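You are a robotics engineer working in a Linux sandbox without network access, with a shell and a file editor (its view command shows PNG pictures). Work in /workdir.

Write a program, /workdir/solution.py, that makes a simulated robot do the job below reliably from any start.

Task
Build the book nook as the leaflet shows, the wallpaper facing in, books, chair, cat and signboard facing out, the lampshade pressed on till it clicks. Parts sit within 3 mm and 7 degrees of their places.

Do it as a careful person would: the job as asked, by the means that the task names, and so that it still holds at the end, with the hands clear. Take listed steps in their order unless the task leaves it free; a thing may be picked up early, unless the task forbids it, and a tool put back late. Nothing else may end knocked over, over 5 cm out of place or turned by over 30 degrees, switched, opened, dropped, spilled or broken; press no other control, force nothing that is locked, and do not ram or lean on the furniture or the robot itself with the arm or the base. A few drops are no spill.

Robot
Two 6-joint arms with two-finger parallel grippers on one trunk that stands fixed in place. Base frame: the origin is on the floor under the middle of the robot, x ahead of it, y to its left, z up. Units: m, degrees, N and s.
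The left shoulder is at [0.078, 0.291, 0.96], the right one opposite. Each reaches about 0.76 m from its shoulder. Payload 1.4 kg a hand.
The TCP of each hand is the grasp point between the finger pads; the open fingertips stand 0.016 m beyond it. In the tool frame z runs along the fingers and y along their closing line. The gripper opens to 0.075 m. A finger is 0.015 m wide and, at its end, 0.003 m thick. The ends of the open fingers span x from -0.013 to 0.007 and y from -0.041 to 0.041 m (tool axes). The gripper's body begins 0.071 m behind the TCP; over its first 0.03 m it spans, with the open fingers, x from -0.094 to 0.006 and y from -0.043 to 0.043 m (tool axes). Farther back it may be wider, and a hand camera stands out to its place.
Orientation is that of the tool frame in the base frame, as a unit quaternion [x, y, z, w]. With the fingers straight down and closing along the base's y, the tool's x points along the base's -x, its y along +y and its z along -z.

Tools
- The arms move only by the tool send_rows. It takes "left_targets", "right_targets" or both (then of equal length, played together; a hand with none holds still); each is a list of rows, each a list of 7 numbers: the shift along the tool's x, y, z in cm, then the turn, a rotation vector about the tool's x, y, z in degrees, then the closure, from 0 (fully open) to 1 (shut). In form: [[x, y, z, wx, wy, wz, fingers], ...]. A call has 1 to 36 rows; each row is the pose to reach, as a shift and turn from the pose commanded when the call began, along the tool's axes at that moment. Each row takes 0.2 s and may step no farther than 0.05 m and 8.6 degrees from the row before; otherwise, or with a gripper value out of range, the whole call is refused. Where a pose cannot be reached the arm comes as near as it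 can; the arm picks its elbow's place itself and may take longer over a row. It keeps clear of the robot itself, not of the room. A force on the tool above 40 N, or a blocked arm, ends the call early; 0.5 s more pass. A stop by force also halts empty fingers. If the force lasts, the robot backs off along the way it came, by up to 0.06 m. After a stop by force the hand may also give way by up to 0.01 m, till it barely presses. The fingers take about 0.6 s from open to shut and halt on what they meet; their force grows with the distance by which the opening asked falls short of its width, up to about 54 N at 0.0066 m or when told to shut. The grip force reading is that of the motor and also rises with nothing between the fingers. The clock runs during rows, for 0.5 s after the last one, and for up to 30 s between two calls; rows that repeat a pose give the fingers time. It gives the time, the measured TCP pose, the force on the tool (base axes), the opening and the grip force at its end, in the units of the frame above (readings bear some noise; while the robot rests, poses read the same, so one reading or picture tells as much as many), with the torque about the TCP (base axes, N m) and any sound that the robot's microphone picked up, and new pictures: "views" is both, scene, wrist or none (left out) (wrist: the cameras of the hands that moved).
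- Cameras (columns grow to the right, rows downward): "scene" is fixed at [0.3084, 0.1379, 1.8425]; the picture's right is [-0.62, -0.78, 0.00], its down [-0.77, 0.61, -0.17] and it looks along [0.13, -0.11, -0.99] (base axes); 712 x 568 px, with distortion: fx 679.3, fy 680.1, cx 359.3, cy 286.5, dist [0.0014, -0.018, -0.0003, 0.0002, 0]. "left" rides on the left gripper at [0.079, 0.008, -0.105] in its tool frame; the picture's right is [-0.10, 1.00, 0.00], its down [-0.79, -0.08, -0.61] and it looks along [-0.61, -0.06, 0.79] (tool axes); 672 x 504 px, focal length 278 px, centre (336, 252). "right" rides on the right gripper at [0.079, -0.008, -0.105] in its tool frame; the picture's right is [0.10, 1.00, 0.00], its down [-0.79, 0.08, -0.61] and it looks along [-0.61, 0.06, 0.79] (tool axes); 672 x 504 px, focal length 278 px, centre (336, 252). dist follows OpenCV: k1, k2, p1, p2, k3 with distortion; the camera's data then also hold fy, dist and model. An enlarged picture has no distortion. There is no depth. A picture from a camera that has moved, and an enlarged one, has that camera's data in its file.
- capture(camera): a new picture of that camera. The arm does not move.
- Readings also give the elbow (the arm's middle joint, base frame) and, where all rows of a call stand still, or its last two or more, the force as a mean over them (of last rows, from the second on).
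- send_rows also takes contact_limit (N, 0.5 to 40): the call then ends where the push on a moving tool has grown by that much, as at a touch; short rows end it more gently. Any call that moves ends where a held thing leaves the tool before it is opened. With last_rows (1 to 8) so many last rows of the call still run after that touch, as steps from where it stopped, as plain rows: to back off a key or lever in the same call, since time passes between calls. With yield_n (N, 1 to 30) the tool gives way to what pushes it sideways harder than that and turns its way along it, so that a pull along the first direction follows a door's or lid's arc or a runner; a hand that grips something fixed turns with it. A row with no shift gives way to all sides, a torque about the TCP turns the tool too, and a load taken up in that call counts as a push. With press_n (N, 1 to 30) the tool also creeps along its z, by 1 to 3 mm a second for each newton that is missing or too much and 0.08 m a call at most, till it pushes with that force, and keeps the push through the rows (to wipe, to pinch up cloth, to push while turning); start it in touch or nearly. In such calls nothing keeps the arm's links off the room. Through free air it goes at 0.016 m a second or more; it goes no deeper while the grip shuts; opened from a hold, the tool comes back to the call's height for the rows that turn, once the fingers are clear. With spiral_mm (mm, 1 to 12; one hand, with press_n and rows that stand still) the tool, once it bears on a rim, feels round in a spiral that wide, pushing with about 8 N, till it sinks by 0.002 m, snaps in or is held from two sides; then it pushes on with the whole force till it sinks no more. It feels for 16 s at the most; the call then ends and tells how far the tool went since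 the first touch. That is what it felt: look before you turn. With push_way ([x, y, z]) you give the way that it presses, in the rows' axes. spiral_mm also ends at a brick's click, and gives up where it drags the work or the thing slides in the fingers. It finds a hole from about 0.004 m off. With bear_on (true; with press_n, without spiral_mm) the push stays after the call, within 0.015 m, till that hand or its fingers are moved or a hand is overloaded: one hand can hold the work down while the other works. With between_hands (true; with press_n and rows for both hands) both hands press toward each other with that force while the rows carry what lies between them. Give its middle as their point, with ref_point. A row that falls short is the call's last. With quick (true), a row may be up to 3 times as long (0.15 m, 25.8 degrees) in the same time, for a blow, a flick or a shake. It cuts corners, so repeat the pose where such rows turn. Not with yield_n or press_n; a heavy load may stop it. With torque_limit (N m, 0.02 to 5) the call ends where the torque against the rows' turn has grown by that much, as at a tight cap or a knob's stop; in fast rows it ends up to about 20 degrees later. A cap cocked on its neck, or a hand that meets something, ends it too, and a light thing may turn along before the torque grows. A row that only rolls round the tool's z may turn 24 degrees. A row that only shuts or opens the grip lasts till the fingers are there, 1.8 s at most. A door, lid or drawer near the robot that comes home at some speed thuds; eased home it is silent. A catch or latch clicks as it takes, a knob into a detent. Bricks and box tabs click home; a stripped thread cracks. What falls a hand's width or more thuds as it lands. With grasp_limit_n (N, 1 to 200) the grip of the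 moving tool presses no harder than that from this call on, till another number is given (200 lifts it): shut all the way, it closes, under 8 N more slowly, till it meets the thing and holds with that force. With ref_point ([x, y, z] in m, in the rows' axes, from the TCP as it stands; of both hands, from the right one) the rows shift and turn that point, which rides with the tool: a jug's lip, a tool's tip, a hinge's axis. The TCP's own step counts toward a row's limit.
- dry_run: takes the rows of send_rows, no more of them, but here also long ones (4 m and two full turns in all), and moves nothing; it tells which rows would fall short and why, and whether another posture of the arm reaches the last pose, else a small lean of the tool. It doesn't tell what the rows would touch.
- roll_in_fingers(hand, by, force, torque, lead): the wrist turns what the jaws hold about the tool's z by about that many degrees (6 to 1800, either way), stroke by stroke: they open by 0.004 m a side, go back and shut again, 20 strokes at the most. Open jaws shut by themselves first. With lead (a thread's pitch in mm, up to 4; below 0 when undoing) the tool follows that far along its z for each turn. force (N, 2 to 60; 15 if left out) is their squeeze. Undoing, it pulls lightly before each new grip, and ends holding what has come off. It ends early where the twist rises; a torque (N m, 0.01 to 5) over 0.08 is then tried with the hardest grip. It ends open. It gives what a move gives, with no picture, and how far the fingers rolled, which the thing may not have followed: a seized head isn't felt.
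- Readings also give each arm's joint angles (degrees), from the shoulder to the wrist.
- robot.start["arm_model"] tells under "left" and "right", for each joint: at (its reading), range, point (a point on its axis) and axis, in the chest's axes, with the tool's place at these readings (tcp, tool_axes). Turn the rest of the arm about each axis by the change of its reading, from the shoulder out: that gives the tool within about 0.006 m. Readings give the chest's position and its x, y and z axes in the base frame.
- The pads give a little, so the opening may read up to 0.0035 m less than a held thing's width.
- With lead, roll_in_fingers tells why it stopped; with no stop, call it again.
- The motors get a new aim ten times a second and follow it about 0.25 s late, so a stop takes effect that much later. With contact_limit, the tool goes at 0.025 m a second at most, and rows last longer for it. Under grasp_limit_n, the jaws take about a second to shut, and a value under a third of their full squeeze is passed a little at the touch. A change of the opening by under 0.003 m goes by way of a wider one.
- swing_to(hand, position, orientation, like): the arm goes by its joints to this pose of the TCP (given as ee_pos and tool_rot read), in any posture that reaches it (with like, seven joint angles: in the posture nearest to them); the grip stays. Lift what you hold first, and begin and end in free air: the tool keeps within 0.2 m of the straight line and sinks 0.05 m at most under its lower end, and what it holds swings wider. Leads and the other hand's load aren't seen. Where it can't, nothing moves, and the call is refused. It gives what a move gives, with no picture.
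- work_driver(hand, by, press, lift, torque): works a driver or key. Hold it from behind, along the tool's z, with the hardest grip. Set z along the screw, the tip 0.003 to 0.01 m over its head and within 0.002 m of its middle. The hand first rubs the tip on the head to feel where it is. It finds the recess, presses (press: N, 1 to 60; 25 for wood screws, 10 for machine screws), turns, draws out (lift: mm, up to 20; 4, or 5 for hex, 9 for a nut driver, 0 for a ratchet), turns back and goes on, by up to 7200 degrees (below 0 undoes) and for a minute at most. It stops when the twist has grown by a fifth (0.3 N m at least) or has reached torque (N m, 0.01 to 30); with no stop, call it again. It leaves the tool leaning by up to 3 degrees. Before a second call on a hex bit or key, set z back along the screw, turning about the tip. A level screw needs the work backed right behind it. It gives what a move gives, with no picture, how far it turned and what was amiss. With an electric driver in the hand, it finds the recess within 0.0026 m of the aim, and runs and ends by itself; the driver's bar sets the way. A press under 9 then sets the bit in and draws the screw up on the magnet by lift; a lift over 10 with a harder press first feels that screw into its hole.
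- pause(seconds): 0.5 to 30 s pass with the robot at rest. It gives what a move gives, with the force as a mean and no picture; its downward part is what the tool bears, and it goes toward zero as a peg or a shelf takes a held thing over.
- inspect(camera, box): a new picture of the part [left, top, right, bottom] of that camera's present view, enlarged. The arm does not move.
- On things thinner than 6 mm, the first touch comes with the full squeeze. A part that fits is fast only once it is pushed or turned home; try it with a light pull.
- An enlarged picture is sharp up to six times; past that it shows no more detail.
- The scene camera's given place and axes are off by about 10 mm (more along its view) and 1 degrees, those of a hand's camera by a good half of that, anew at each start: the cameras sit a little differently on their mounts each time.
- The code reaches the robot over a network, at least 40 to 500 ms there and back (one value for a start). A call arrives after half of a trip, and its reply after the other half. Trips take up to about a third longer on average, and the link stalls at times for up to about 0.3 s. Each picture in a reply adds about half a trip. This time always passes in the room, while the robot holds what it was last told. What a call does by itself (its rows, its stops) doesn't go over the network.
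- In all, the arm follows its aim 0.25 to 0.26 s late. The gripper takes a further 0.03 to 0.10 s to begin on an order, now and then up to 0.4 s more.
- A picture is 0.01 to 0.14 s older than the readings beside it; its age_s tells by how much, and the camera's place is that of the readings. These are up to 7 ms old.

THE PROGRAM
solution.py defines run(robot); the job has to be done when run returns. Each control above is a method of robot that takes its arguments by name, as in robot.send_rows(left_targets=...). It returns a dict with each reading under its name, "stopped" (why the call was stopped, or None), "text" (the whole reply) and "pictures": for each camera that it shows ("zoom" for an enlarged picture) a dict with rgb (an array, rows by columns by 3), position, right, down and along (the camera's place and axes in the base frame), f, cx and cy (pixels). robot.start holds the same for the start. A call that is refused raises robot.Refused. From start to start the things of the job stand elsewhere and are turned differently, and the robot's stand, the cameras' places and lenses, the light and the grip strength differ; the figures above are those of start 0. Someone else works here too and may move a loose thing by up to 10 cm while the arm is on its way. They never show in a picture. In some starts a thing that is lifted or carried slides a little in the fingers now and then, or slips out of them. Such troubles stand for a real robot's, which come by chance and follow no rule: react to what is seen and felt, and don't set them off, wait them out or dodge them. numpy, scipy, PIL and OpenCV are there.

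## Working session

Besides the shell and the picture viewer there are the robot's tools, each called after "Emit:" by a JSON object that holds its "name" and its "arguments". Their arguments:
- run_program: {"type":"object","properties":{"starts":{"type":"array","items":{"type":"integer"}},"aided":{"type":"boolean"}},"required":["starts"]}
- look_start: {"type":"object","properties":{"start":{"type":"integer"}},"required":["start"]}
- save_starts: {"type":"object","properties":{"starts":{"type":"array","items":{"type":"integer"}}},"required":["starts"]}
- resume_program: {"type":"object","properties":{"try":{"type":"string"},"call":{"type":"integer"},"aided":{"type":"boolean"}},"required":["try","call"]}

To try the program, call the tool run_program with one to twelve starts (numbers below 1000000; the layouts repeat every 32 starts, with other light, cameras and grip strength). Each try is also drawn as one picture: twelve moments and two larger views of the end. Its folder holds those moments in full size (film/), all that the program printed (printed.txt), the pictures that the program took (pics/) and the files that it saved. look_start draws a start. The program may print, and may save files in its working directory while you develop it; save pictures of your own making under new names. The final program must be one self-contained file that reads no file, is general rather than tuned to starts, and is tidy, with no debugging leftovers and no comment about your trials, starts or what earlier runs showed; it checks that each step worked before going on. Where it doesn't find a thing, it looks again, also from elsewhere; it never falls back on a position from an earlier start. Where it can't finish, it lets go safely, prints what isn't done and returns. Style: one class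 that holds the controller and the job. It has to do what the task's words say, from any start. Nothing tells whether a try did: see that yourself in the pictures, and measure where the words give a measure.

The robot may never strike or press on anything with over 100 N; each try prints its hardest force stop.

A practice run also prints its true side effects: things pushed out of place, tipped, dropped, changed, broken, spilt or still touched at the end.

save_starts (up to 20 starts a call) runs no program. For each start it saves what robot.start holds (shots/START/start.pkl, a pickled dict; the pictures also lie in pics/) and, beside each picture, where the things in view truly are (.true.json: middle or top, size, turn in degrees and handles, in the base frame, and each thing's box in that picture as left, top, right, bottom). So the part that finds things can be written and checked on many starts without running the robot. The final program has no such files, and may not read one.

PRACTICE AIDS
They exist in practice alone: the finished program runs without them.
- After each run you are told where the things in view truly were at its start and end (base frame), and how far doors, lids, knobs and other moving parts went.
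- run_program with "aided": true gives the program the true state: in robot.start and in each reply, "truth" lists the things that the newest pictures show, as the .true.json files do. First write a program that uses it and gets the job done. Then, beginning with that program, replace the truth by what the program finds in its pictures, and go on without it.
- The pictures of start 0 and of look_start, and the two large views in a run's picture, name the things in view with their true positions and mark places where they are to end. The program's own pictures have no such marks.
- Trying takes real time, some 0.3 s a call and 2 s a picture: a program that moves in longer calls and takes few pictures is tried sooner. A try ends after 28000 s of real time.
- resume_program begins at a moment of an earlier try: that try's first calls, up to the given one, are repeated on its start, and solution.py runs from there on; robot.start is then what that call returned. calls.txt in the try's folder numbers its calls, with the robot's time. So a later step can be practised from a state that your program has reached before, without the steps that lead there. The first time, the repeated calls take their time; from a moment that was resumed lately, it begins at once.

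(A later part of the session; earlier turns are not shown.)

```bash
cd /workdir && cat src/arm.py src/room.py
```

```text
# ---------------------------------------------------------------- the arms

SHOULDER, UPPER, FOREARM, FOREARM_RISE, WRIST = 0.02, 0.264, 0.245, 0.06, 0.0737
HAND = np.array([0.044, 0, 0.1666])
OPEN = 0.075
STIFFNESS = np.array([80, 80, 80, 10, 10, 10])
ROW = np.array([100, 100, 100, 1 / RAD, 1 / RAD, 1 / RAD])


def eased(count):
    """Shares of a way that begins and ends slowly."""
    shares = np.arange(1, count + 1) / count
    return shares - 0.45 * np.sin(2 * math.pi * shares) / (2 * math.pi)


def finger_shape(gap):
    """The two fingers as the hand's camera sees them, in the tool frame."""
    levels = [(16, -5.6, -0.4, 2.2), (-9.5, -27.3, 0.2, 6.9), (-42, -59.6, 2.9, 20.2)]
    rings = [np.array([(x, gap / MM / 2 + y, z) for x in (back, 6.5) for y in ys]) for z, back, *ys in levels]
    shape = Shape([Solid(np.r_[a, b] * (1, side, 1), BLACK) for side in (-1, 1) for a, b in zip(rings, rings[1:])])
    real = shape.edges[:, :2, 2].max(1) - np.minimum(shape.edges[:, :2, 2].min(1), 0) > 5 * MM
    shape.edges, shape.crease = shape.edges[real], np.zeros(real.sum(), bool)
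    return shape


PALM = Shape([box((-97, 8), (-66, 66), (-88, -43), BLACK, False),
              lathe([(30, -197), (30, -88)], UNKNOWN, (-44, 0), 8, False),
              box((-125, -15), (-30, 30), (-197, -137), UNKNOWN, False)])


class Arm:
    """What is known of an arm: its kinematics, its readings, the pose it was told and the pose it is believed to have."""

    def __init__(self, start, side, belief):
        self.side, self.belief = side, belief
        left = side == "left"
        self.signs = np.array([-1, 1, 1, 1, -1, -1.0]) if left else np.ones(6)
        self.base = np.array([0.06, 0.3 if left else -0.3, 0.96])
        ends = np.array(start["arm_model"][side]["range"]).T
        self.limits = np.sort([self.own_angles(end) for end in ends], axis=0)
        self.keys = [side + " joints", side + " slop"]
        self.eye_keys = self.keys + [side + " eye"]
        self.forget()
        self.angles = self.own_angles(start[side + "_joint angles"])
        self.slack, self.closure, self.load, self.held_gap = np.zeros(3), 0.0, None, 0.0
        self.hitch, self.adrift, self.snapped = None, False, False
        self.rest = np.array([0.045, 0.535, 1.02, 94 * RAD, 0.05]) * ((1, 1, 1, 1, 1) if left else (1, -1, 1, -1, 1))
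        self.lag, self.friction = np.zeros(6), np.array([0.2, 0.55, 0.55, 0.35, 0.2, 0.2]) * RAD
        self.note(start)
        self.aim, self.lens, self.balance = self.forward(self.angles), View(start["pictures"][side]), None
        self.mount = inv(self.aim) @ self.lens.given

    def forget(self):
        """Back to what is known beforehand of the joints' offsets, sag and backlash and of the camera's mount."""
        self.belief.reset(self.side + " joints", np.r_[np.full(6, 2 * RAD), np.full(3, 0.03), np.full(3, 0.15 * RAD),
                                                       np.full(3, 0.5 * MM)])
        self.belief.reset(self.side + " slop", np.full(6, 0.12 * RAD))
        self.belief.reset(self.side + " eye", spread(6, 6, 0.6, 0.6))

    def own_angles(self, reading):
        return (np.array(reading)[[0, 1, 3, 4, 5, 6]] - (0, 0, 0, 0, 90, 0)) * RAD * self.signs

    def forward(self, q):
        pitches = np.cumsum(q[1:4])
        s, c = np.sin(pitches), np.cos(pitches)
        out = SHOULDER + UPPER * s[0] + FOREARM * s[1] - FOREARM_RISE * c[1] + WRIST * s[2]
        up = UPPER * c[0] + FOREARM * c[1] + FOREARM_RISE * s[1] + WRIST * c[2]
        T = turn(2, q[0]) @ turn(1, pitches[2]) @ turn(0, q[4]) @ turn(2, q[5])
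        T[:3, 3] = self.base + (out * math.cos(q[0]), out * math.sin(q[0]), up) + T[:3, :3] @ HAND
        return T

    def solve(self, poses):
        """Joint angles for one or many poses, and the room that is left: to the joints' ends and to full stretch."""
        R = poses[..., :3, :3]
        wrist = poses[..., :3, 3] - R @ HAND - self.base
        azimuth = np.arctan2(wrist[..., 1], wrist[..., 0])
        c, s = np.cos(azimuth)[..., None], np.sin(azimuth)[..., None]
        out, side = c * R[..., 0, :] + s * R[..., 1, :], c * R[..., 1, :] - s * R[..., 0, :]
        pitch = np.arctan2(out[..., 2], R[..., 2, 2]) % (2 * math.pi)
        r = np.hypot(wrist[..., 0], wrist[..., 1]) - SHOULDER - WRIST * np.sin(pitch)
        h = wrist[..., 2] - WRIST * np.cos(pitch)
        lower = math.hypot(FOREARM, FOREARM_RISE)
        bend = np.arccos(np.clip((r * r + h * h - UPPER ** 2 - lower ** 2) / (2 * UPPER * lower), -1, 1))
        shoulder = np.arctan2(r, h) - np.arctan2(lower * np.sin(bend), UPPER + lower * np.cos(bend))
        elbow = bend + math.atan2(FOREARM_RISE, FOREARM)
        q = np.stack([azimuth, shoulder, elbow, pitch - shoulder - elbow, -np.arcsin(np.clip(side[..., 2], -1, 1)),
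                      np.arctan2(side[..., 0], side[..., 1])], -1)
        return q, np.minimum(q - self.limits[0], self.limits[1] - q).min(-1), UPPER + lower - np.hypot(r, h)

    def error(self, q):
        """How far the links stand from the motors' readings, by the joints' offsets and their sag."""
        values = self.belief[self.side + " joints"]
        fore = q[..., 1] + q[..., 2]
        wrist = 0.1 * np.sin(fore + q[..., 3])
        elbow = wrist + 1.6 * (FOREARM * np.sin(fore) - FOREARM_RISE * np.cos(fore))
        none = np.zeros_like(fore)
        sag = np.stack([none, elbow + 0.69 * np.sin(q[..., 1]), elbow, wrist, none, none], -1)
        return values[:6] + sag * np.r_[0, values[6:9], 0, 0]

    @property
    def pose(self):
        values = self.belief[self.side + " joints"]
        q = self.angles + self.error(self.angles) + self.belief[self.side + " slop"]
        q[[0, 4, 5]] += values[9:12] * self.slack
        T = self.forward(q)
        T[:3, 3] += values[12:]
        return T

    @property
    def camera(self):
        return self.pose @ self.mount @ from_vector(self.belief[self.side + " eye"])

    @property
    def bodies(self):
        at = self.pose
        return [Body(finger_shape(self.gap), at), Body(PALM, at)]

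    def motor_angles(self, poses):
        """The readings at which the tool will truly have these poses, if it goes there from where it is."""
        values, slop = self.belief[self.side + " joints"], self.belief[self.side + " slop"]
        q = self.solve(shift(*-values[12:]) @ poses)[0]
        q = q - self.error(q - self.error(q))
        q -= slop * np.exp(-np.abs(q - self.angles) / (2 * RAD))
        step = (q - self.angles)[..., [0, 4, 5]] - values[9:12] * self.slack
        q[..., [0, 4, 5]] -= values[9:12] * np.clip(self.slack + step / (0.1 * RAD), -1, 1)
        return q

    def note(self, reply):
        """Takes the readings of a reply."""
        self.gap = reply[self.side + "_finger_gap"]
        self.snapped |= any(sound in reply["text"].partition("heard")[2] for sound in ("snap", "click"))
        self.locate(pose(Rotation.from_quat(reply[self.side + "_tool_rot"]).as_matrix(), reply[self.side + "_ee_pos"]))

    def locate(self, tool):
        """Takes the tool's pose as the motors read it."""
        angles = self.solve(tool)[0]
        step, self.angles = angles - self.angles, angles
        self.slack = np.clip(self.slack + step[[0, 4, 5]] / (0.1 * RAD), -1, 1)
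        kept = np.exp(-np.abs(step) / (2 * RAD) - min(0.1, np.abs(step).max() / (2 * RAD)))
        self.belief.fade(self.side + " slop", kept, 0.12 * RAD * np.sqrt(1 - kept ** 2))

    def lead(self, q, coming_from):
        """By how much the joints' aims must lead on the way to these angles, for their friction."""
        return self.lag + self.friction * np.clip((q - coming_from) / (0.12 * RAD), -1, 1)

    def bend(self, q, force, point):
        """By how much more they must lead to push with this force, at a point given in the tool's frame."""
        slope = [(apply(self.forward(q + 1e-5 * way), point) - apply(self.forward(q), point)) / 1e-5 for way in np.eye(6)]
        return np.array(slope) @ force / STIFFNESS

    def learn_lag(self, coming_from):
        """After a move through free air, the joints that went far tell how much they trail their aim."""
        way = self.angles - coming_from
        miss = (self.solve(self.aim)[0] - self.angles - self.lag - self.friction * np.sign(way))
        miss = np.where(np.abs(way) > 0.5 * RAD, np.clip(miss, -RAD, RAD), 0)
        self.lag = np.clip(self.lag + 0.2 * miss, -0.8 * RAD, 0.8 * RAD)
        self.friction = np.clip(self.friction + 0.2 * miss * np.sign(way), 0.1 * RAD, 1.2 * RAD)

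    def descent(self, tool, point):
        """A function of the height: the motion up from this pose along which no lifting joint comes to stick.

        To that end the hand pitches a little, about a point that rises straight.
        """
        out = turn(2, self.solve(tool)[0][0])[:3, 0]

        def raised(rate, height):
            return shift(*point + height * UP) @ from_vector(np.r_[0, 0, 0, rate * height * np.cross(UP, out)]) @ shift(*-point)

        rates = np.linspace(-0.2, 0.2, 17) * RAD / MM
        here, aside, *above = self.solve(np.array([np.eye(4), shift(*out * MM)] + [raised(rate, 6 * MM) for rate in rates]) @ tool)[0]
        moving = (np.abs(above - here) / (np.abs(aside - here) + 0.15 * RAD))[:, 1:4].min(1)
        return functools.partial(raised, rates[np.argmax(np.minimum(moving, 2.5) - 3 * np.abs(rates) * MM / RAD)])


class SceneCamera:
    """What is known of the fixed camera."""

    def __init__(self, start, belief):
        self.side, self.belief, self.eye_keys = "scene", belief, ["scene eye"]
        self.lens, self.balance = View(start["pictures"]["scene"]), None
        self.forget()

    def forget(self):
        self.belief.reset("scene eye", spread(10, 16, 1, 1))

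    @property
    def camera(self):
        return self.lens.given @ from_vector(self.belief["scene eye"])


# ---------------------------------------------------------------- free room and ways through it

MARGINS = np.array([1.5, 3, 5, 8, 12, 19, 30]) * MM
CELL, MAP_CORNER, MAP_SIZE = 1.5 * MM, np.array([0.05, -0.78]), (680, 1100)


def grid(*ranges, pitch=8.0):
    """Points on the outside of a box, given in mm."""
    ticks = [np.linspace(a, b, int(math.ceil((b - a) / pitch)) + 1) for a, b in ranges]
    points = np.stack(np.meshgrid(*ticks), -1).reshape(-1, 3)
    return points[((points == points.min(0)) | (points == points.max(0))).any(1)] * MM


@functools.lru_cache(64)
def finger_cloud(gap):
    slices = []
    for z in np.r_[16:-10:-4, -12:-52:-7]:
        back, thick = np.interp(-z, (-16, 0, 40, 50), (-6, -18, -60, -95)), np.interp(-z, (-16, 10, 50), (3, 7.5, 24))
        slices.append(grid((back, 7), (gap / MM / 2, gap / MM / 2 + thick), (z, z), pitch=5 if z > -10 else 9))
    return np.concatenate([part * (1, side, 1) for part in slices for side in (-1, 1)])


@functools.lru_cache(64)
def palm_cloud(gap):
    wide, around = gap / MM / 2 + 28, np.arange(40) * math.pi / 20
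    wrist = [np.c_[r * np.cos(around) - 44, r * np.sin(around), np.full(40, z)] * MM
             for r, z in ((30, -110), (45, -137), (80, -140), (70, -195))]
    return np.concatenate([grid((-97, 7), (-wide, wide), (-50, -50), pitch=9), grid((-97, 7), (-48, 48), (-88, -62), pitch=13),
                           grid((7, 67), (-10, 10), (-122, -108), pitch=14),
                           grid((67, 95), (-22, 22), (-122, -99), pitch=10), *wrist])


class Room:
    """Maps of how high the things reach, each grown by one of the margins."""

    def __init__(self, bodies, ground=0.0):
        pieces = [apply(body.pose, solid.points) for body in bodies for solid in body.shape.solids]
        pieces = [(points[:, 2].max(), cv2.convexHull(np.int32(np.round((points[:, 1::-1] - MAP_CORNER[::-1]) / CELL * 8))))
                  for points in pieces if points[:, 2].max() > ground]
        self.maps = np.empty((len(MARGINS), *MAP_SIZE), np.int16)
        for heights, margin in zip(self.maps, MARGINS):
            heights[:] = round((ground + margin) * 1e4)
            for top, outline in sorted(pieces, key=lambda piece: piece[0]):
                cv2.fillConvexPoly(heights, outline, round((top + margin) * 1e4), shift=3)
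                cv2.polylines(heights, [outline], True, round((top + margin) * 1e4), round(2 * margin / CELL), shift=3)

    def lift(self, poses, cloud, levels):
        """By how much each pose must rise for these points, carried by it, to keep the margin of this number."""
        result, levels = np.zeros(len(poses)), np.broadcast_to(levels, len(poses)).astype(np.int32)
        for first in range(0, len(poses), 60):
            some = slice(first, first + 60)
            rows = np.float32(poses[some, :3].transpose(1, 0, 2))
            x, y, z = rows.reshape(-1, 4).dot(np.float32(np.c_[cloud, np.ones(len(cloud))].T)).reshape(3, -1, len(cloud))
            i, j = (np.clip((v - corner) / CELL + 0.5, 0, size - 1).astype(np.int32)
                    for v, corner, size in zip((x, y), MAP_CORNER.tolist(), MAP_SIZE))
            tops = self.maps.ravel()[(levels[some, None] * MAP_SIZE[0] + i) * MAP_SIZE[1] + j]
            result[some] = (tops * np.float32(1e-4) - z).max(1)
        return result

    def clearance(self, poses, cloud):
        """For each pose, the widest margin by which these points keep clear."""
        kept = np.zeros(len(poses), int)
        for step in (4, 2, 1):
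            kept += step * (self.lift(poses, cloud, kept + step - 1) < 0)
        return np.r_[0, MARGINS][kept]

    def in_sight(self, eyes, points, short=8 * MM):
        """Whether the lines from the eyes are free up to a little short of the points."""
        eyes, points = np.broadcast_arrays(eyes, points)
        lines = np.zeros((len(eyes), 4, 4))
        lines[:, :3, 3] = points + short * unit(eyes - points)
        lines[:, :3, 0] = eyes - lines[:, :3, 3]
        return self.lift(lines, np.outer(np.linspace(0, 1, 50) ** 2, (1, 0, 0)), 0) < 0


def poses_of(states):
    """Tool poses from rows of x, y, z, heading and lean."""
    x, y, z, heading, lean = np.moveaxis(np.asarray(states, float), -1, 0)
    ch, sh, cl, sl, none = np.cos(heading), np.sin(heading), np.cos(lean), np.sin(lean), 0 * x
    rows = [(-ch * cl, -sh, ch * sl, x), (-sh * cl, ch, sh * sl, y), (-sl, none, -cl, z), (none, none, none, none + 1)]
    return np.stack([np.stack(row, -1) for row in rows], -2)


def state_of(T, arm):
    """The reverse, with the heading counted the way that this arm's wrist can turn."""
    azimuth = math.atan2(*(T[1::-1, 3] - arm.base[1::-1]))
    return np.r_[T[:3, 3], azimuth + wrap(math.atan2(-T[0, 1], T[1, 1]) - azimuth), math.atan2(-T[2, 0], -T[2, 2])]


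LEVEL_SCALE = np.array([1, 1, 0, 0.12, 0.2])


def arch(along, heights):
    """The lowest bow that stays above these heights."""
    points = np.r_[np.c_[along, heights], [(along[0], -1), (along[-1], -1)]]
    top = np.sort([k for k in ConvexHull(points).vertices if k < len(along)])
    return np.interp(along, along[top], heights[top])


def find_way(arm, room, cloud, start, goal):
    """States of the tool, one for each row, on a way that keeps well clear of all things; None if there is none."""
    ends, random = np.array([start, goal]), np.random.default_rng(0)
    own = room.clearance(poses_of(ends), cloud)
    _, own_joints, own_stretch = arm.solve(poses_of(ends))

    def length(a, b):
        return np.linalg.norm((b - a) * LEVEL_SCALE, axis=-1)

    def reachable(states):
        _, joints, stretch = arm.solve(poses_of(states))
        return (joints > min(3 * RAD, own_joints.min() - 0.5 * RAD)) & (stretch > min(4 * MM, own_stretch.min() - MM))

    def raised(states, margin):
        wanted = np.minimum(margin, (own + 0.5 * length(states[:, None], ends)).min(1))
        levels = np.maximum(np.searchsorted(MARGINS, wanted + 1e-6) - 1, 0)
        return states + np.outer(np.maximum(room.lift(poses_of(states), cloud, levels), 0), (0, 0, 1, 0, 0))

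    def course(a, b, margin):
        states = np.linspace(a, b, int(length(a, b) / (0.7 * margin)) + 2)
        out = np.array([a, b])[:, :2] - arm.base[:2]
        radius, azimuth = (np.linspace(*pair, len(states)) for pair in (np.hypot(*out.T), np.arctan2(*out.T[::-1])))
        states[:, :2] = arm.base[:2] + radius[:, None] * np.c_[np.cos(azimuth), np.sin(azimuth)]
        states = raised(states, margin)
        along = np.cumsum(np.r_[0, length(states[:-1], states[1:]) + 1e-6])
        states[:, 2] = arch(along, states[:, 2])
        return states if reachable(states).all() else None

    steps = [(far * math.cos(end[3] + a), far * math.sin(end[3] + a), 0, 0, 0) + end for end in ends
             for a in np.arange(8) * math.pi / 4 for far in (0.05, 0.11, 0.18)]
    between = start + random.random((150, 1)) * (goal - start)
    between[:, :2] += (arm.base[:2] - between[:, :2]) * random.uniform(-0.3, 0.55, (150, 1))
    between += random.normal(size=(150, 5)) * (0.04, 0.04, 0, 0.3, 0.25)
    for margin in MARGINS[:1:-1]:
        legs = [course(start, goal, margin)]
        if legs[0] is None:
            nodes = raised(np.r_[steps, between], margin)
            nodes = nodes[reachable(nodes)]
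            nodes = nodes[np.argsort(length(start, nodes) + length(nodes, goal))]
            legs = join(nodes, ends, functools.partial(course, margin=margin), length)
        if legs:
            return paced(np.concatenate([[start], *legs, [goal]]), margin)
    return None


def join(nodes, ends, course, length):
    """Legs from one end to the other by way of one node, or else of two."""
    firsts, lasts = [], []
    for node in nodes:
        first, last = course(ends[0], node), course(node, ends[1])
        if first is not None and last is not None:
            return [first, last]
        firsts += [] if first is None else [first]
        lasts += [] if last is None else [last]
    pairs = sorted(itertools.product(firsts, lasts),
                   key=lambda pair: sum(length(*leg) for leg in itertools.pairwise((ends[0], pair[0][-1], pair[1][0], ends[1]))))
    for first, last in pairs[:250]:
        middle = course(first[-1], last[0])
        if middle is not None:
            return [first, middle, last]
    return None


def paced(states, margin):
    """One state for each row: slow at the ends, at sharp corners and where there is little room."""
    steps = np.diff(states, axis=0) * (1, 1, 1, 0.27, 0.27)
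    keep = np.linalg.norm(steps, axis=1) > 1e-5
    states, steps = states[np.r_[True, keep]], steps[keep]
    along = np.cumsum(np.r_[0, np.linalg.norm(steps, axis=1)])
    straight = np.r_[-1, (unit(steps[1:]) * unit(steps[:-1])).sum(1), -1][:len(along)]
    limits, rows = np.interp(straight, (0, 1), (5 * MM, 12 * MM + 0.8 * margin)), [0.0]
    while rows[-1] < along[-1]:
        rows.append(rows[-1] + min(np.sqrt(limits ** 2 + 9 * MM * np.abs(along - rows[-1])).min(), 12 * MM + 0.8 * margin))
    rows = np.array(rows[1:] or [1.0]) * along[-1] / max(rows[-1], 1e-9)
    return np.stack([np.interp(rows, along, column) for column in states.T], -1)


def ramp(value, least, plenty):
    """A cost that is 0 where there is plenty, 2 at the least that will do and endless below."""
    return np.where(value < least, np.inf, 2 * (np.maximum(plenty - value, 0) / (plenty - least)) ** 2)


def reach_costs(arm, tools, rise):
    """How hard it is for an arm to take these poses and those that lie so much above them."""
    costs = []
    for height in (0, rise):
        q, joints, stretch = arm.solve(shift(z=height) @ tools)
        costs.append(ramp(joints, 4 * RAD, 14 * RAD) + ramp(stretch, 3 * MM, 30 * MM)
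                     + 0.3 * np.abs(q[..., 4]) + 0.15 * np.abs(q[..., 5]))
    return np.maximum(*costs)


def room_costs(arm, tools, gaps, body, others):
    """How hard it is to have the hand at these poses around a body, and by how much the fingers keep clear."""
    room, whole = Room(others), Room(others + [body], TABLE_Z)
    fingers, palm = np.zeros(len(tools)), np.zeros(len(tools))
    for gap in np.unique(gaps):
        fingers[gaps == gap] = room.clearance(shift(z=4 * MM) @ tools[gaps == gap], finger_cloud(gap))
        palm[gaps == gap] = whole.clearance(tools[gaps == gap], palm_cloud(gap))
    seen = room.in_sight((tools @ arm.mount)[:, :3, 3], tools[:, :3, 3])
    return 2 * ramp(fingers, 1.4 * MM, 9 * MM) + 1.5 * ramp(palm, 2.9 * MM, 14 * MM) + 2.0 * ~seen, fingers


def corners_at(poses, shape):
    return np.einsum("nij,kj->nki", poses[:, :3, :3], shape.corners) + poses[:, None, :3, 3]


def around(at, xs, ys, angles):
    """Poses that are shifted and turned from this one, by millimetres and degrees."""
    return np.array([shift(x * MM, y * MM) @ at @ turn(2, angle * RAD) for x in xs for y in ys for angle in angles])


def footprint(*bodies):
    return cv2.convexHull(np.float32(np.concatenate([apply(body.pose, body.shape.corners)[:, :2] for body in bodies])))[:, 0]


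def distance_between(one, two):
    """The widest gap along any side of two convex outlines; it is below 0 where they overlap."""
    gaps = []
    for a, b in ((one, two), (two, one)):
        normals = unit((np.roll(a, -1, 0) - a)[:, ::-1] * (1, -1))
        gaps.append(((b @ normals.T).min(0) - (a @ normals.T).max(0)).max())
    return max(gaps)
```

```bash
cd /workdir && cat src/eyes.py && sed -n 1,330p src/job.py
```

```text
# ---------------------------------------------------------------- looking

def in_line(eye, targets, bodies):
    """The bodies that may stand before or right behind the targets, seen from the eye."""
    def cone(body):
        to = apply(body.pose, (body.shape.low + body.shape.high) / 2) - eye
        radius, distance = np.linalg.norm(body.shape.high - body.shape.low) / 2, np.linalg.norm(to)
        return to / distance, math.asin(radius / distance) if radius < distance else math.pi

    cones = [cone(target) for target in targets]
    return [body for body in bodies for other, wide in [cone(body)]
            if any(math.acos(np.clip(way @ other, -1, 1)) < width + wide + 0.02 for way, width in cones)]


def blur_of(view, bodies, covariance):
    """By how many pixels bodies may stand off their expected place, with this uncertainty of the first."""
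    root, frame = np.linalg.cholesky(covariance), bodies[0].pose
    corners = np.concatenate([apply(inv(frame) @ body.pose, body.shape.corners) for body in bodies])
    pixels = view.project(apply(frame, corners))
    seen = view.inside(pixels, -150) | ~view.inside(pixels, -150).any()
    shifts = [view.project(apply(frame @ from_vector(0.1 * v), corners)) - pixels for v in root.T]
    return float(np.median(10 * np.sqrt(np.square(shifts).sum((0, 2)))[seen]))


def with_model_error(fit, eye, body):
    """A fit's evidence and pull, weakened by what the drawn shape may differ from the real one."""
    size = np.linalg.norm(body.shape.high - body.shape.low) / 2
    sight = apply(inv(body.pose), eye)
    error = np.diag(np.r_[np.full(3, 0.1 * MM), np.full(3, 0.12 * MM / size)] ** 2)
    error[:3, :3] += np.outer(sight, sight) * (0.12 * MM / size) ** 2
    weaken = np.linalg.inv(np.eye(6) + fit.evidence @ error)
    return weaken @ fit.evidence, weaken @ (fit.evidence + fit.prior) @ fit.vector


def mat_balance(rgb):
    """What has to be added to a picture's log colours to give the mat its own colour."""
    level, balance = logs(rgb[::3, ::3]).reshape(-1, 3), np.zeros(3)
    for width in (0.15, 0.1, 0.06):
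        mat = (np.abs(chroma(level + balance) - chroma(logs(MAT))) < width).all(1) & (level.mean(1) > 4)
        if mat.mean() > 0.02:
            balance = logs(MAT) - np.median(level[mat], 0)
    return balance


def likeness(level, paint, width=0.1, sheens=(0, 20, 50)):
    """How well log colours agree with a paint, lit or shaded, with or without a sheen: from 0 to 1."""
    red, green, blue = np.moveaxis(level, -1, 0)
    bright = (red + green + blue) / 3
    variance = width ** 2 + (3.5 * np.exp(-bright)) ** 2
    misses = [((red - green - r + g) ** 2 + (blue - green - b + g) ** 2) / variance
              + (np.maximum(np.abs(bright - (r + g + b) / 3 + 0.2) - 0.55, 0) / 0.25) ** 2
              for r, g, b in [logs(np.add(paint, sheen)) for sheen in sheens]]
    return np.exp(-0.5 * np.min(misses, 0))


class Colours:
    """Judges by the colours in a view whether bodies stand at a place. What known bodies cover says nothing."""

    def __init__(self, view, known):
        self.view, self.level = view, logs(view.smooth) + view.balance
        self.mat = likeness(self.level, MAT, 0.055, (0,))
        covered = np.zeros(self.mat.shape, np.uint8)
        for points in [apply(body.pose, solid.points) for body in known for solid in body.shape.solids]:
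            if ((points - view.eye) @ view.pose[:3, 2]).max() > 0.02:
                outline = cv2.convexHull(np.int32(np.clip(view.project(points), -2e4, 2e4) + 0.5))
                cv2.fillConvexPoly(covered, outline, 1)
                cv2.polylines(covered, [outline], True, 1, 2)
        self.open = np.pad(1 - covered[1:-1, 1:-1], 1).astype(np.float32)
        self.maps = {}

    def agreement(self, paint):
        """A map that is high where the view has this paint; a paint of -1 is the mat, and of 0 any other."""
        if paint not in self.maps:
            like = likeness(self.level, paint) if paint[0] > 0 else 0.6
            self.maps[paint] = (self.open * (self.mat if paint[0] < 0 else (1 - self.mat) * like)).ravel()
        return self.maps[paint]

    def cells(self, points, motions):
        """The numbers of the pixels that show each point after each motion."""
        view = self.view
        rows = np.float32((inv(view.pose) @ motions)[:, :3].transpose(1, 0, 2)).reshape(-1, 4)
        *sides, depth = rows.dot(np.float32(np.c_[points, np.ones(len(points))].T)).reshape(3, len(motions), -1)
        column, row = (np.clip(side / np.maximum(depth, 1e-3) * f + centre + 0.5, 0, size - 1).astype(np.int32)
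                       for side, f, centre, size in zip(sides, view.f.tolist(), view.centre.tolist(), view.size.tolist()))
        return row * int(view.size[0]) + column

    def template(self, bodies, count):
        """Points on the bodies as the view would show them, with their paints, and on a rim of mat around them."""
        points = np.concatenate([apply(body.pose, body.shape.points) for body in bodies])
        rim = 3 * MM + 0.04 * np.ptp(points, axis=0).max()
        pixels = self.view.project(np.concatenate([points + rim * way for way in np.r_[np.eye(3), -np.eye(3)]]))
        pixels = np.clip(pixels, -self.view.size, 2 * self.view.size)
        area = max(cv2.contourArea(cv2.convexHull(np.float32(pixels))), 1)
        ticks = [np.arange(a, b + 1, math.sqrt(area / (4 * count))) for a, b in zip(pixels.min(0), pixels.max(0))]
        rays = self.view.rays(np.stack(np.meshgrid(*ticks), -1).reshape(-1, 2))
        depth, paints, _ = cast(self.view.eye, rays, bodies)
        grown = cast(self.view.eye, rays, bodies, -rim)[0]
        inner, random = np.isfinite(depth), np.random.default_rng(0)
        paints, depth = np.where(inner[:, None], np.nan_to_num(paints), -1), np.where(inner, depth, grown)
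        some = np.concatenate([random.permutation(np.flatnonzero(k))[:count] for k in (inner, np.isfinite(grown) & ~inner)])
        return self.view.eye + rays[some] * depth[some, None], paints[some]

    def scores(self, bodies, motions=np.eye(4)[None], count=130):
        """For each motion of the bodies: how well the view agrees with them, and the share of them in sight."""
        points, paints = self.template(bodies, count)
        cells, inner = self.cells(points, motions), paints[:, 0] >= 0
        agreed, seen = np.zeros(cells.shape, np.float32), self.open.ravel()[cells]
        for paint in np.unique(paints, axis=0):
            same = (paints == paint).all(1)
            agreed[:, same] = self.agreement(tuple(paint))[cells[:, same]]
        body, rim = (agreed[:, k].sum(1) / (0.85 * seen[:, k].sum(1) + 0.15 * k.sum() + 1e-6) for k in (inner, ~inner))
        return body * (0.35 + 0.65 * rim), seen[:, inner].sum(1) / max(inner.sum(), 1)

    def align(self, bodies, at, covariance, tries=400, rounds=5):
        """The score and the pose, near this one, at which the view agrees best with bodies given around the origin."""
        random, mean, root = np.random.default_rng(0), np.zeros(6), np.linalg.cholesky(covariance)
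        weigh = np.linalg.inv(root).T
        for _ in range(rounds):
            there, vectors = at @ from_vector(mean), mean + random.normal(size=(tries, 6)) @ root.T
            scores = self.scores([Body(body.shape, there @ body.pose) for body in bodies],
                                 at @ from_vectors(vectors) @ inv(there), 150)[0]
            best = np.argsort(0.002 * np.square(vectors @ weigh).sum(1) - scores)[:tries // 16]
            mean, root = vectors[best].mean(0), np.linalg.cholesky(np.cov(vectors[best].T) + 0.2 * root @ root.T)
        return scores[best].mean(), at @ from_vector(mean)

    def search(self, bodies, symmetry, mat_outline):
        """The likeliest poses on the table, best first, for bodies that are given around the origin."""
        points = np.concatenate([apply(body.pose, body.shape.points) for body in bodies])
        size, z = np.ptp(points, axis=0)[:2], TABLE_Z - points[:, 2].min()
        pitch = 1.5 * MM + 0.05 * size.min()
        places = np.stack(np.meshgrid(np.arange(0.2, 0.85, pitch), np.arange(-0.65, 0.8, pitch), z), -1).reshape(-1, 3)
        places = places[self.view.inside(self.view.project(places)) & (inside(mat_outline, places) > 4 * MM + 0.2 * size.min())]
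        if not len(places):
            return []
        core = [(x, y, points[:, 2].mean()) for x, y in itertools.product(np.linspace(-0.24, 0.24, 4) * size.min(), repeat=2)]
        filled = (self.open * (1 - self.mat)).ravel()[self.cells(core, from_vectors(places))].mean(1)
        places, rough, fine = places[filled >= min(0.3, filled.max())], [], []
        middle, step = places.mean(0), 15 * RAD if size.max() < 0.1 else 10 * RAD
        for yaw in np.arange(0, 2 * math.pi / symmetry - 1e-6, step) if symmetry else [0]:
            there = [Body(body.shape, upright(*middle, yaw) @ body.pose) for body in bodies]
            scores = self.scores(there, from_vectors(places - middle), 50)[0]
            rough += [(scores[k], places[k], yaw) for k in np.argsort(-scores)[:100]]
        deviations = spread(1.5 * pitch / MM, 0.01, 0.01, 12 if symmetry else 0.01)
        while rough and len(fine) < 4:
            _, place, yaw = max(rough, key=lambda entry: entry[0])
            fine.append(self.align(bodies, upright(*place, yaw), np.diag(deviations ** 2)))
            rough = [entry for entry in rough if math.dist(entry[1], place) > 0.7 * size.min()]
        return sorted(fine, key=lambda entry: -entry[0])


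def outline_of_mat(view):
    """Corners of the mat, as far as the view shows it."""
    mat = np.uint8(likeness(logs(view.smooth) + view.balance, MAT, 0.06, (0,)) > 0.4)
    _, labels, stats, _ = cv2.connectedComponentsWithStats(cv2.morphologyEx(mat, cv2.MORPH_OPEN, np.ones((5, 5))))
    areas = stats[1:, cv2.CC_STAT_AREA]
    pixels = np.argwhere(np.isin(labels, 1 + np.flatnonzero(areas > 0.08 * areas.max())))[:, ::-1]
    return view.on_level(cv2.convexHull(np.float32(pixels))[:, 0], TABLE_Z)[:, :2]


def inside(outline, points):
    """How far points lie inside a convex outline, seen from above."""
    planes = ConvexHull(outline).equations
    return -(points[..., :2] @ planes[:, :2].T + planes[:, 2]).max(-1)


def books_in_front(view, shelf):
    """Whether the books are at a shelf's -y, judged by the long side that the view shows."""
    side = np.sign(apply(inv(shelf), view.eye)[1])
    points = np.stack(np.meshgrid(np.linspace(-22, 22, 60), side * 9.95, np.linspace(10, 22, 7)), -1)[0] * MM
    level = logs(view.sample(view.project(apply(shelf, points))))
    pattern = np.median(np.abs(level[3:] - level[:-3]).mean((0, 2)))
    return (pattern > 0.1) == (side < 0)


# ---------------------------------------------------------------- the job

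SEARCH_ORDER = ["floor", "wall rack", "leaflet", "small rack", "back beam", "front beam", "armchair", "blue shelf",
                "green shelf", "red shelf", "table disc", "lampshade", "teapot", "footstool", "pot plant", "lamp stand",
                "table leg"]
MISTAKEN_TURNS = {"floor": 2, "wall rack": 2, "small rack": 2, "armchair": 4, "teapot": 12}
NEARBY = from_vectors(np.array(list(itertools.product((-4, -2, 0, 2, 4), (-4, -2, 0, 2, 4), (0,)))) * MM)
RISE, SLACK, MOST_TROUBLES = 28 * MM, 5 * MM, 6
SIDED = ("red shelf", "green shelf", "blue shelf", "armchair", "teapot")


class Trouble(Exception):
    """A step did not go as planned; perhaps a thing has to be searched for anew."""

    def __init__(self, text, lost=None):
        super().__init__(text)
        self.lost = lost


class BookNook:
    def __init__(self, robot):
        self.robot, self.belief, self.random = robot, Belief(), np.random.default_rng(0)
        self.arms = [Arm(robot.start, side, self.belief) for side in ("left", "right")]
        self.scene = SceneCamera(robot.start, self.belief)
        self.things = {kind.name: Thing(kind, self.belief) for kind in kit()}
        self.floor, self.parts = self.things["floor"], list(self.things.values())[4:]
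        self.rack, self.mat, self.unsure = self.things["wall rack"], None, set()
        self.site, self.home, self.berth, self.ready = None, None, None, False

    # ------------------------------------------------------------ driving the arms

    def send(self, arm, aims, closure=None):
        """Plays rows to these poses, which are given as the motors read them."""
        arm.closure = arm.closure if closure is None else closure
        for first in range(0, len(aims), 36):
            rows = [[*(to_vector(inv(arm.aim) @ aim) * ROW).tolist(), arm.closure] for aim in aims[first:first + 36]]
            reply = self.robot.send_rows(**{arm.side + "_targets": rows})
            arm.note(reply)
            arm.aim = aims[first + len(rows) - 1]
            if reply["stopped"] or "out of reach" in reply["text"]:
                arm.aim, arm.adrift = arm.forward(arm.angles + arm.lag), True
                raise Trouble(f"the {arm.side} arm stopped: {reply['stopped'] or 'out of reach'}")
            if arm.load and arm.gap < max(arm.held_gap - 3 * MM, 1.5 * MM):
                raise Trouble(f"the {arm.load.name} left the hand", arm.load)

    def swing(self, arm, aim):
        arm.note(self.robot.swing_to(hand=arm.side, position=aim[:3, 3].tolist(),
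                                     orientation=Rotation.from_matrix(aim[:3, :3]).as_quat().tolist()))
        arm.aim, arm.adrift = aim, False

    def play(self, arm, angles, closure=None):
        """Sends rows to these aims of the joints, with more rows where a step is too long."""
        rows, last = [], arm.aim
        for aim in map(arm.forward, angles):
            way = to_vector(inv(last) @ aim)
            count = math.ceil(max(np.linalg.norm(way[:3]) / 0.045, np.linalg.norm(way[3:]) / (8.3 * RAD), 1e-6))
            rows += [blend(last, aim, (k + 1) / count) for k in range(count)]
            last = aim
        self.send(arm, rows, closure)

    def go(self, arm, target, step=0.012):
        """A straight move through free air to a true pose."""
        start, here = arm.angles, arm.pose
        way = to_vector(inv(here) @ target)
        shares = eased(2 + math.ceil(max(np.linalg.norm(way[:3]) / step, np.linalg.norm(way[3:]) / (4 * RAD))))
        angles = arm.motor_angles(np.array([blend(here, target, share) for share in np.r_[0, shares]]))
        self.play(arm, angles + arm.lead(angles[-1], start))
        arm.learn_lag(start)

    def follow(self, arm, states, closure=None):
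        """Goes through free air along these states, one in each row."""
        angles = np.r_[[arm.angles], arm.motor_angles(poses_of(states))]
        before = angles[np.maximum(np.arange(len(angles)) - 2, 0)]
        self.play(arm, (angles + arm.lead(angles, before))[1:], closure)
        arm.learn_lag(before[-1])

    def press(self, arm, stations, point, step):
        """Goes through true poses, each with the force that a point, given in the tool's frame, is to bear down with."""
        poses, forces = [arm.pose], [0.0]
        for target, force in stations:
            here, felt = poses[-1], forces[-1]
            turned = np.linalg.norm(to_vector(inv(here) @ target)[3:])
            count = math.ceil(max(math.dist(apply(here, point), apply(target, point)) / step, 0.06 * turned / step,
                                  abs(force - felt) / 3, 1))
            poses += [blend(here, target, (k + 1) / count) for k in range(count)]
            forces += [felt + (force - felt) * (k + 1) / count for k in range(count)]
        angles, deeper = (arm.motor_angles(shift(z=-depth) @ np.array(poses)) for depth in (0, 1.5 * MM))
        rows = np.arange(len(angles))
        ways = angles[np.maximum(rows, 2).clip(0, rows[-1])] - angles[np.maximum(rows - 2, 0)]
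        ways += (deeper - angles) * np.greater(forces, 0)[:, None]
        self.play(arm, angles + arm.lead(ways, 0) + [arm.bend(q, -force * UP, point) for q, force in zip(angles, forces)])
        self.belief.fade(arm.side + " slop", np.full(6, 0.7), np.full(6, 0.12 * RAD))

    def relax(self, arm):
        """Takes back all push, so that the hand stays where it is when it lets go."""
        aim, slack = arm.solve(arm.aim)[0], arm.angles + arm.lag
        self.play(arm, [(aim + slack) / 2, slack])

    def set_gap(self, arm, gap):
        self.send(arm, [arm.aim], float(np.clip(1 - gap / OPEN, 0, 1)))

    # ------------------------------------------------------------ seeing

    def bodies(self, without=()):
        return [thing.body for thing in self.things.values() if thing.known and thing not in without] + [ROBOT_STAND]

    def with_load(self, thing):
        return [thing] + [part for part in self.parts if part.parent is thing]

    def hands(self):
        return [body for arm in self.arms for body in arm.bodies]

    def picture(self, eye, points=None, rim=12):
        """A new view, enlarged to these points."""
        eye.lens.pose, low, high = eye.camera, np.zeros(2), eye.lens.size
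        if points is not None:
            pixels = eye.lens.project(points)
            low, high = np.maximum(pixels.min(0) - rim, 0), np.minimum(pixels.max(0) + rim, eye.lens.size)
        half = np.clip(((high - low) / eye.lens.size).max(), 1 / 5, 1) * eye.lens.size / 2
        middle = np.clip((low + high) / 2, half, eye.lens.size - half)
        reply = self.robot.inspect(camera=eye.side, box=[int(v) for v in np.r_[middle - half, middle + half]])
        picture = reply["pictures"]["zoom"]
        if eye in self.arms:
            eye.locate(View(picture).given @ inv(eye.mount))
        if eye.balance is None:
            eye.balance = mat_balance(picture["rgb"])
        return View(picture, eye.camera, eye.balance)

    def expected(self, eye, thing):
        """Derivative and covariance of a thing's pose as this camera sees it."""
        _, slope = self.belief.linear(lambda: inv(eye.camera) @ thing.pose, eye.eye_keys + thing.keys)
        return slope, self.belief.variance(slope) + np.diag(spread(0.1, 0.1, 0.05, 0.05) ** 2)

    def outline(self, eye, *things):
        """Points that a picture must take in to show these things wherever they may be."""
        points = []
        for thing in things:
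            slack = 2.5 * np.sqrt(np.diag(self.expected(eye, thing)[1])[:3].max()) + 2 * MM
            middle = (thing.shape.low + thing.shape.high) / 2
            points.append(apply(thing.pose, thing.shape.corners + slack * np.sign(thing.shape.corners - middle)))
        return np.concatenate(points)

    def fit(self, eye, view, thing, more=np.zeros(6)):
        """Lays a thing onto a view, within what is known of its place and this much more."""
        view.pose, group = eye.camera, self.with_load(thing)
        prior = self.expected(eye, thing)[1] + np.diag(np.square(more))
        bodies = [thing.body] + [one.body for one in group[1:] if one.seated]
        others = in_line(view.eye, bodies, self.bodies(group) + self.hands()) + [BACKDROP]
        fit = Fit(view, bodies, prior, others, [one.body for one in group[1:] if not one.seated])
        return fit.search(int(np.clip(3 * blur_of(view, bodies, prior), 6, 90)))

    def colour(self, view, thing, motion):
        """How well the colours in a view agree with a thing after this motion; at most 0.6."""
        group = self.with_load(thing)
        colours = Colours(view, in_line(view.eye, [thing.body], self.bodies(group) + self.hands()))
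        return min(colours.scores([Body(one.shape, motion @ one.pose) for one in group], count=250)[0][0], 0.6)

    def accept(self, eye, view, thing, fit):
        self.belief.learn(self.expected(eye, thing)[0], *with_model_error(fit, view.eye, thing.body))

    def see(self, eye, view, thing, *wider, enough=0.6):
        """Finds a thing in a view and learns from it. If it is not where expected, the wider spreads are tried."""
        best, used = self.fit(eye, view, thing), np.zeros(6)
        for more in wider:
            if best.support < 0.8:
                fit = self.fit(eye, view, thing, more)
                if fit.support > best.support + 0.08:
                    best, used = fit, more
        if best.count < 25 or best.support < enough and (
                best.support < 0.3 or best.support + self.colour(view, thing, best.motion) < 0.8):
            return False
        thing.loosen(used)
        self.accept(eye, view, thing, best)
        return True

    def bearing(self, eye, thing, at):
        """What the colours in a view tell of a thing's pose: its direction and, roughly, its turn."""
        sight, size = unit(apply(inv(at), eye.camera[:3, 3])), np.ptp(thing.shape.corners, axis=0).max()
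        information = np.zeros((6, 6))
        information[:3, :3] = (np.eye(3) - np.outer(sight, sight)) / (2 * MM + 0.02 * size) ** 2
        information[5, 5] = 1 / (2 * RAD + 5 * MM / size) ** 2
        return information

    def assume(self, eye, thing, at):
        """Takes a thing to stand on the table where this camera seems to show it."""
        thing.put(None, at, spread(100, 0.3, 0.05, 30 if thing.kind.symmetry else 0.05))
        self.belief.learn(self.expected(eye, thing)[0], self.bearing(eye, thing, at), np.zeros(6))

    def recognise(self, eye, view, thing, at):
        """How well a view shows a thing near this pose, in the best of the turns that look alike, and its pose there."""
        count, found = MISTAKEN_TURNS.get(thing.name, 1), []
        for k in range(count):
            self.assume(eye, thing, at @ turn(2, 2 * math.pi * k / count))
            fit = self.fit(eye, view, thing)
            there = fit.motion @ thing.pose
            place = view.on_level(view.project(there[:3, 3]), at[2, 3])
            merit = (fit.count > 25) * (fit.support + self.colour(view, thing, fit.motion))
            found.append((merit, upright(*place, yaw_of(there))))
        thing.local = None
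        return max(found, key=lambda entry: entry[0])

    def find(self, thing, eye, view):
        """Searches a whole view for a loose thing by its colours, and makes sure of it in enlarged views."""
        thing.local, view.pose = None, eye.camera
        group = [Body(one.shape, np.eye(4) if one is thing else one.relative) for one in self.with_load(thing)]
        colours, tried = Colours(view, self.bodies() + self.hands()), []
        for score, at in colours.search(group, thing.kind.symmetry, self.mat)[:3]:
            if score > 0.2 and not any(merit > 1.15 for merit, *_ in tried):
                self.assume(eye, thing, at)
                zoom = self.picture(eye, self.outline(eye, *self.with_load(thing)))
                tried.append((*self.recognise(eye, zoom, thing, at), zoom))
        merit, at, zoom = max(tried, key=lambda entry: entry[0], default=(0, None, None))
        if merit > 0.85:
            self.assume(eye, thing, at)
            self.see(eye, zoom, thing, enough=0.3)
            self.unsure |= {thing.name} & set(SIDED)
        return thing.known

    def survey(self):
        """Finds with the fixed camera all that it shows."""
        view = self.picture(self.scene)
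        self.mat = outline_of_mat(view)
        for thing in self.things.values():
            thing.local = None
        for name, (rack, x, y) in RACKED.items():
            self.things[name].put(self.things[rack], shift(x * MM, y * MM), spread(0.4, 0.2, 0.5, 0.3))
        for name in SEARCH_ORDER:
            self.find(self.things[name], self.scene, view)

    def see_fingers(self, arm):
        """Finds where the hand's camera truly sits from the open fingers in its picture."""
        body = arm.bodies[0]
        view = self.picture(arm, apply(body.pose, grid((-10, 10), (-55, 55), (-35, 28), pitch=200)))
        slope = self.belief.linear(lambda: inv(arm.camera) @ arm.pose, arm.eye_keys)[1]
        fit = Fit(view, [body], self.belief.variance(slope) + np.diag(spread(0.3, 0.3, 0.1, 0.1) ** 2)).search(60)
        if fit.support > 0.6:
            weaken = np.linalg.inv(np.eye(6) + fit.evidence @ np.diag(spread(0.5, 0.5, 1.5, 1.5) ** 2))
            self.belief.learn(slope, weaken @ fit.evidence, weaken @ (fit.evidence + fit.prior) @ fit.vector)
        return fit.support > 0.6

    def viewpoints(self, arm, middle, ground):
        """Poses near a point that the empty hand can take at ease, well above this height."""
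        states = np.r_[middle[:2], ground, math.atan2(*(middle - arm.base)[1::-1]), 0] + self.random.uniform(
            (-0.3, -0.28, 0.04, -1.9, -0.3), (0.15, 0.28, 0.2, 1.9, 0.8), (6000, 5))
        poses = poses_of(states)
        _, joints, stretch = arm.solve(poses)
        poses = poses[(joints > 8 * RAD) & (stretch > 15 * MM) & (states[:, 0] > 0.25)][:900]
        return poses[Room(self.bodies(), ground).clearance(poses, self.hand_cloud(arm, OPEN)) > 0.025]

    def shown(self, arm, poses, points, room):
        """For each pose of the hand and each point, whether the hand's camera would show it."""
        cameras = poses @ arm.mount
        x, y, z = np.einsum("nji,nkj->ink", cameras[:, :3, :3], points - cameras[:, None, :3, 3])
        shown = (np.abs(x) < 0.8 * z) & (y < -0.12 * z) & (y > -0.7 * z)
        i, k = np.nonzero(shown)
        shown[i, k] = room.in_sight(cameras[i, :3, 3], points[k])
        return shown

    def calibrate(self, arm):
        """Learns an arm's errors from views of the floor plate out of very different postures."""
        middle = self.floor.pose[:3, 3]
        poses = self.viewpoints(arm, middle, TABLE_Z + 0.14)
        poses = poses[self.shown(arm, poses, middle[None], Room(self.bodies([self.floor])))[:, 0]]
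        distance = np.linalg.norm((poses @ arm.mount)[:, :3, 3] - middle, axis=1)
        poses = poses[distance < np.percentile(distance, 70)]
        q, chosen, fingers, views = arm.solve(poses)[0], [], False, 0
        for _ in range(5):
            apart = np.linalg.norm((q[:, None] - q[chosen]) * (3, 2, 1.5, 1.5, 1.5, 0.7), axis=2).min(1, initial=9)
            chosen.append(int(np.argmax(apart)))
        for k in sorted(chosen, key=lambda k: q[k, 5]):
            self.travel(arm, poses[k], OPEN)
            view = self.picture(arm, self.outline(arm, self.floor) if views else None)
            fingers = fingers or self.see_fingers(arm)
            self.glimpse(arm, view, self.floor)
            views += self.see(arm, view, self.floor)
        return fingers and views >= 3

    def glimpse(self, eye, view, thing):
        """Learns from the colours alone where a view shows a thing, if that is only roughly known."""
        view.pose = eye.camera
        slope, covariance = self.expected(eye, thing)
        if blur_of(view, [thing.body], covariance) > 12:
            colours = Colours(view, self.hands())
            score, at = colours.align([Body(thing.shape, np.eye(4))], thing.pose, 2 * covariance, 1600, 9)
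            information = self.bearing(eye, thing, at) + np.diag(spread(10, 10, 3, 3) ** -2.0)
            if score > 0.3:
                self.belief.learn(slope, information, information @ to_vector(inv(thing.pose) @ at))

    def examine(self, part):
        """Looks at a part from before or behind to tell which way it faces."""
        middle, room = apply(part.pose, (0, 0, part.shape.high[2] / 2)), Room(self.bodies([part]))
        faces = apply(part.pose, [(0, part.shape.low[1], part.shape.high[2] / 2), (0, part.shape.high[1], part.shape.high[2] / 2)])
        options = []
        for arm in self.arms:
            poses = self.viewpoints(arm, middle, TABLE_Z + 0.03)
            sight = (poses @ arm.mount)[:, :3, 3] - middle
            facing = unit(sight) @ part.pose[:3, 1]
            shown = self.shown(arm, poses, faces, room)[np.arange(len(poses)), np.int32(facing > 0)]
            merit = shown * np.minimum(np.abs(facing), 0.6) / np.maximum(np.linalg.norm(sight, axis=1), 0.17)
            options += [(merit[k], arm, poses[k]) for k in np.argsort(-merit)[:1]]
        _, arm, target = max(options, key=lambda option: option[0])
        self.travel(arm, target, OPEN)
        view = self.picture(arm, self.outline(arm, part), 25)
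        merit, at = self.recognise(arm, view, part, part.pose)
        if merit < 0.75:
            raise Trouble(f"the {part.name} is not where it was", part)
        self.assume(arm, part, at)
        self.see(arm, view, part, enough=0.3)
        if part.name.endswith("shelf") and not books_in_front(view, part.pose):
            self.assume(arm, part, part.pose @ turn(2, math.pi))
            self.see(arm, view, part, enough=0.3)
        self.unsure.discard(part.name)

    def review(self):
        """Makes sure with the fixed camera that the loose things stand where they are believed to."""
        self.park(*self.arms)
        view = self.picture(self.scene)
        loose = [thing for thing in map(self.things.get, SEARCH_ORDER) if not isinstance(thing.parent, Arm) and not thing.seated]
        for thing in loose:
            if thing.known:
                group = self.with_load(thing)
                score, seen = Colours(view, self.bodies(group) + self.hands()).scores([one.body for one in group], NEARBY)
                if seen.mean() > 0.5 and score.max() < 0.22:
                    thing.local = None
        for thing in loose:
            if not thing.known:
                self.find(thing, self.scene, view)
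        self.explore([thing for thing in loose if not thing.known], view)
```

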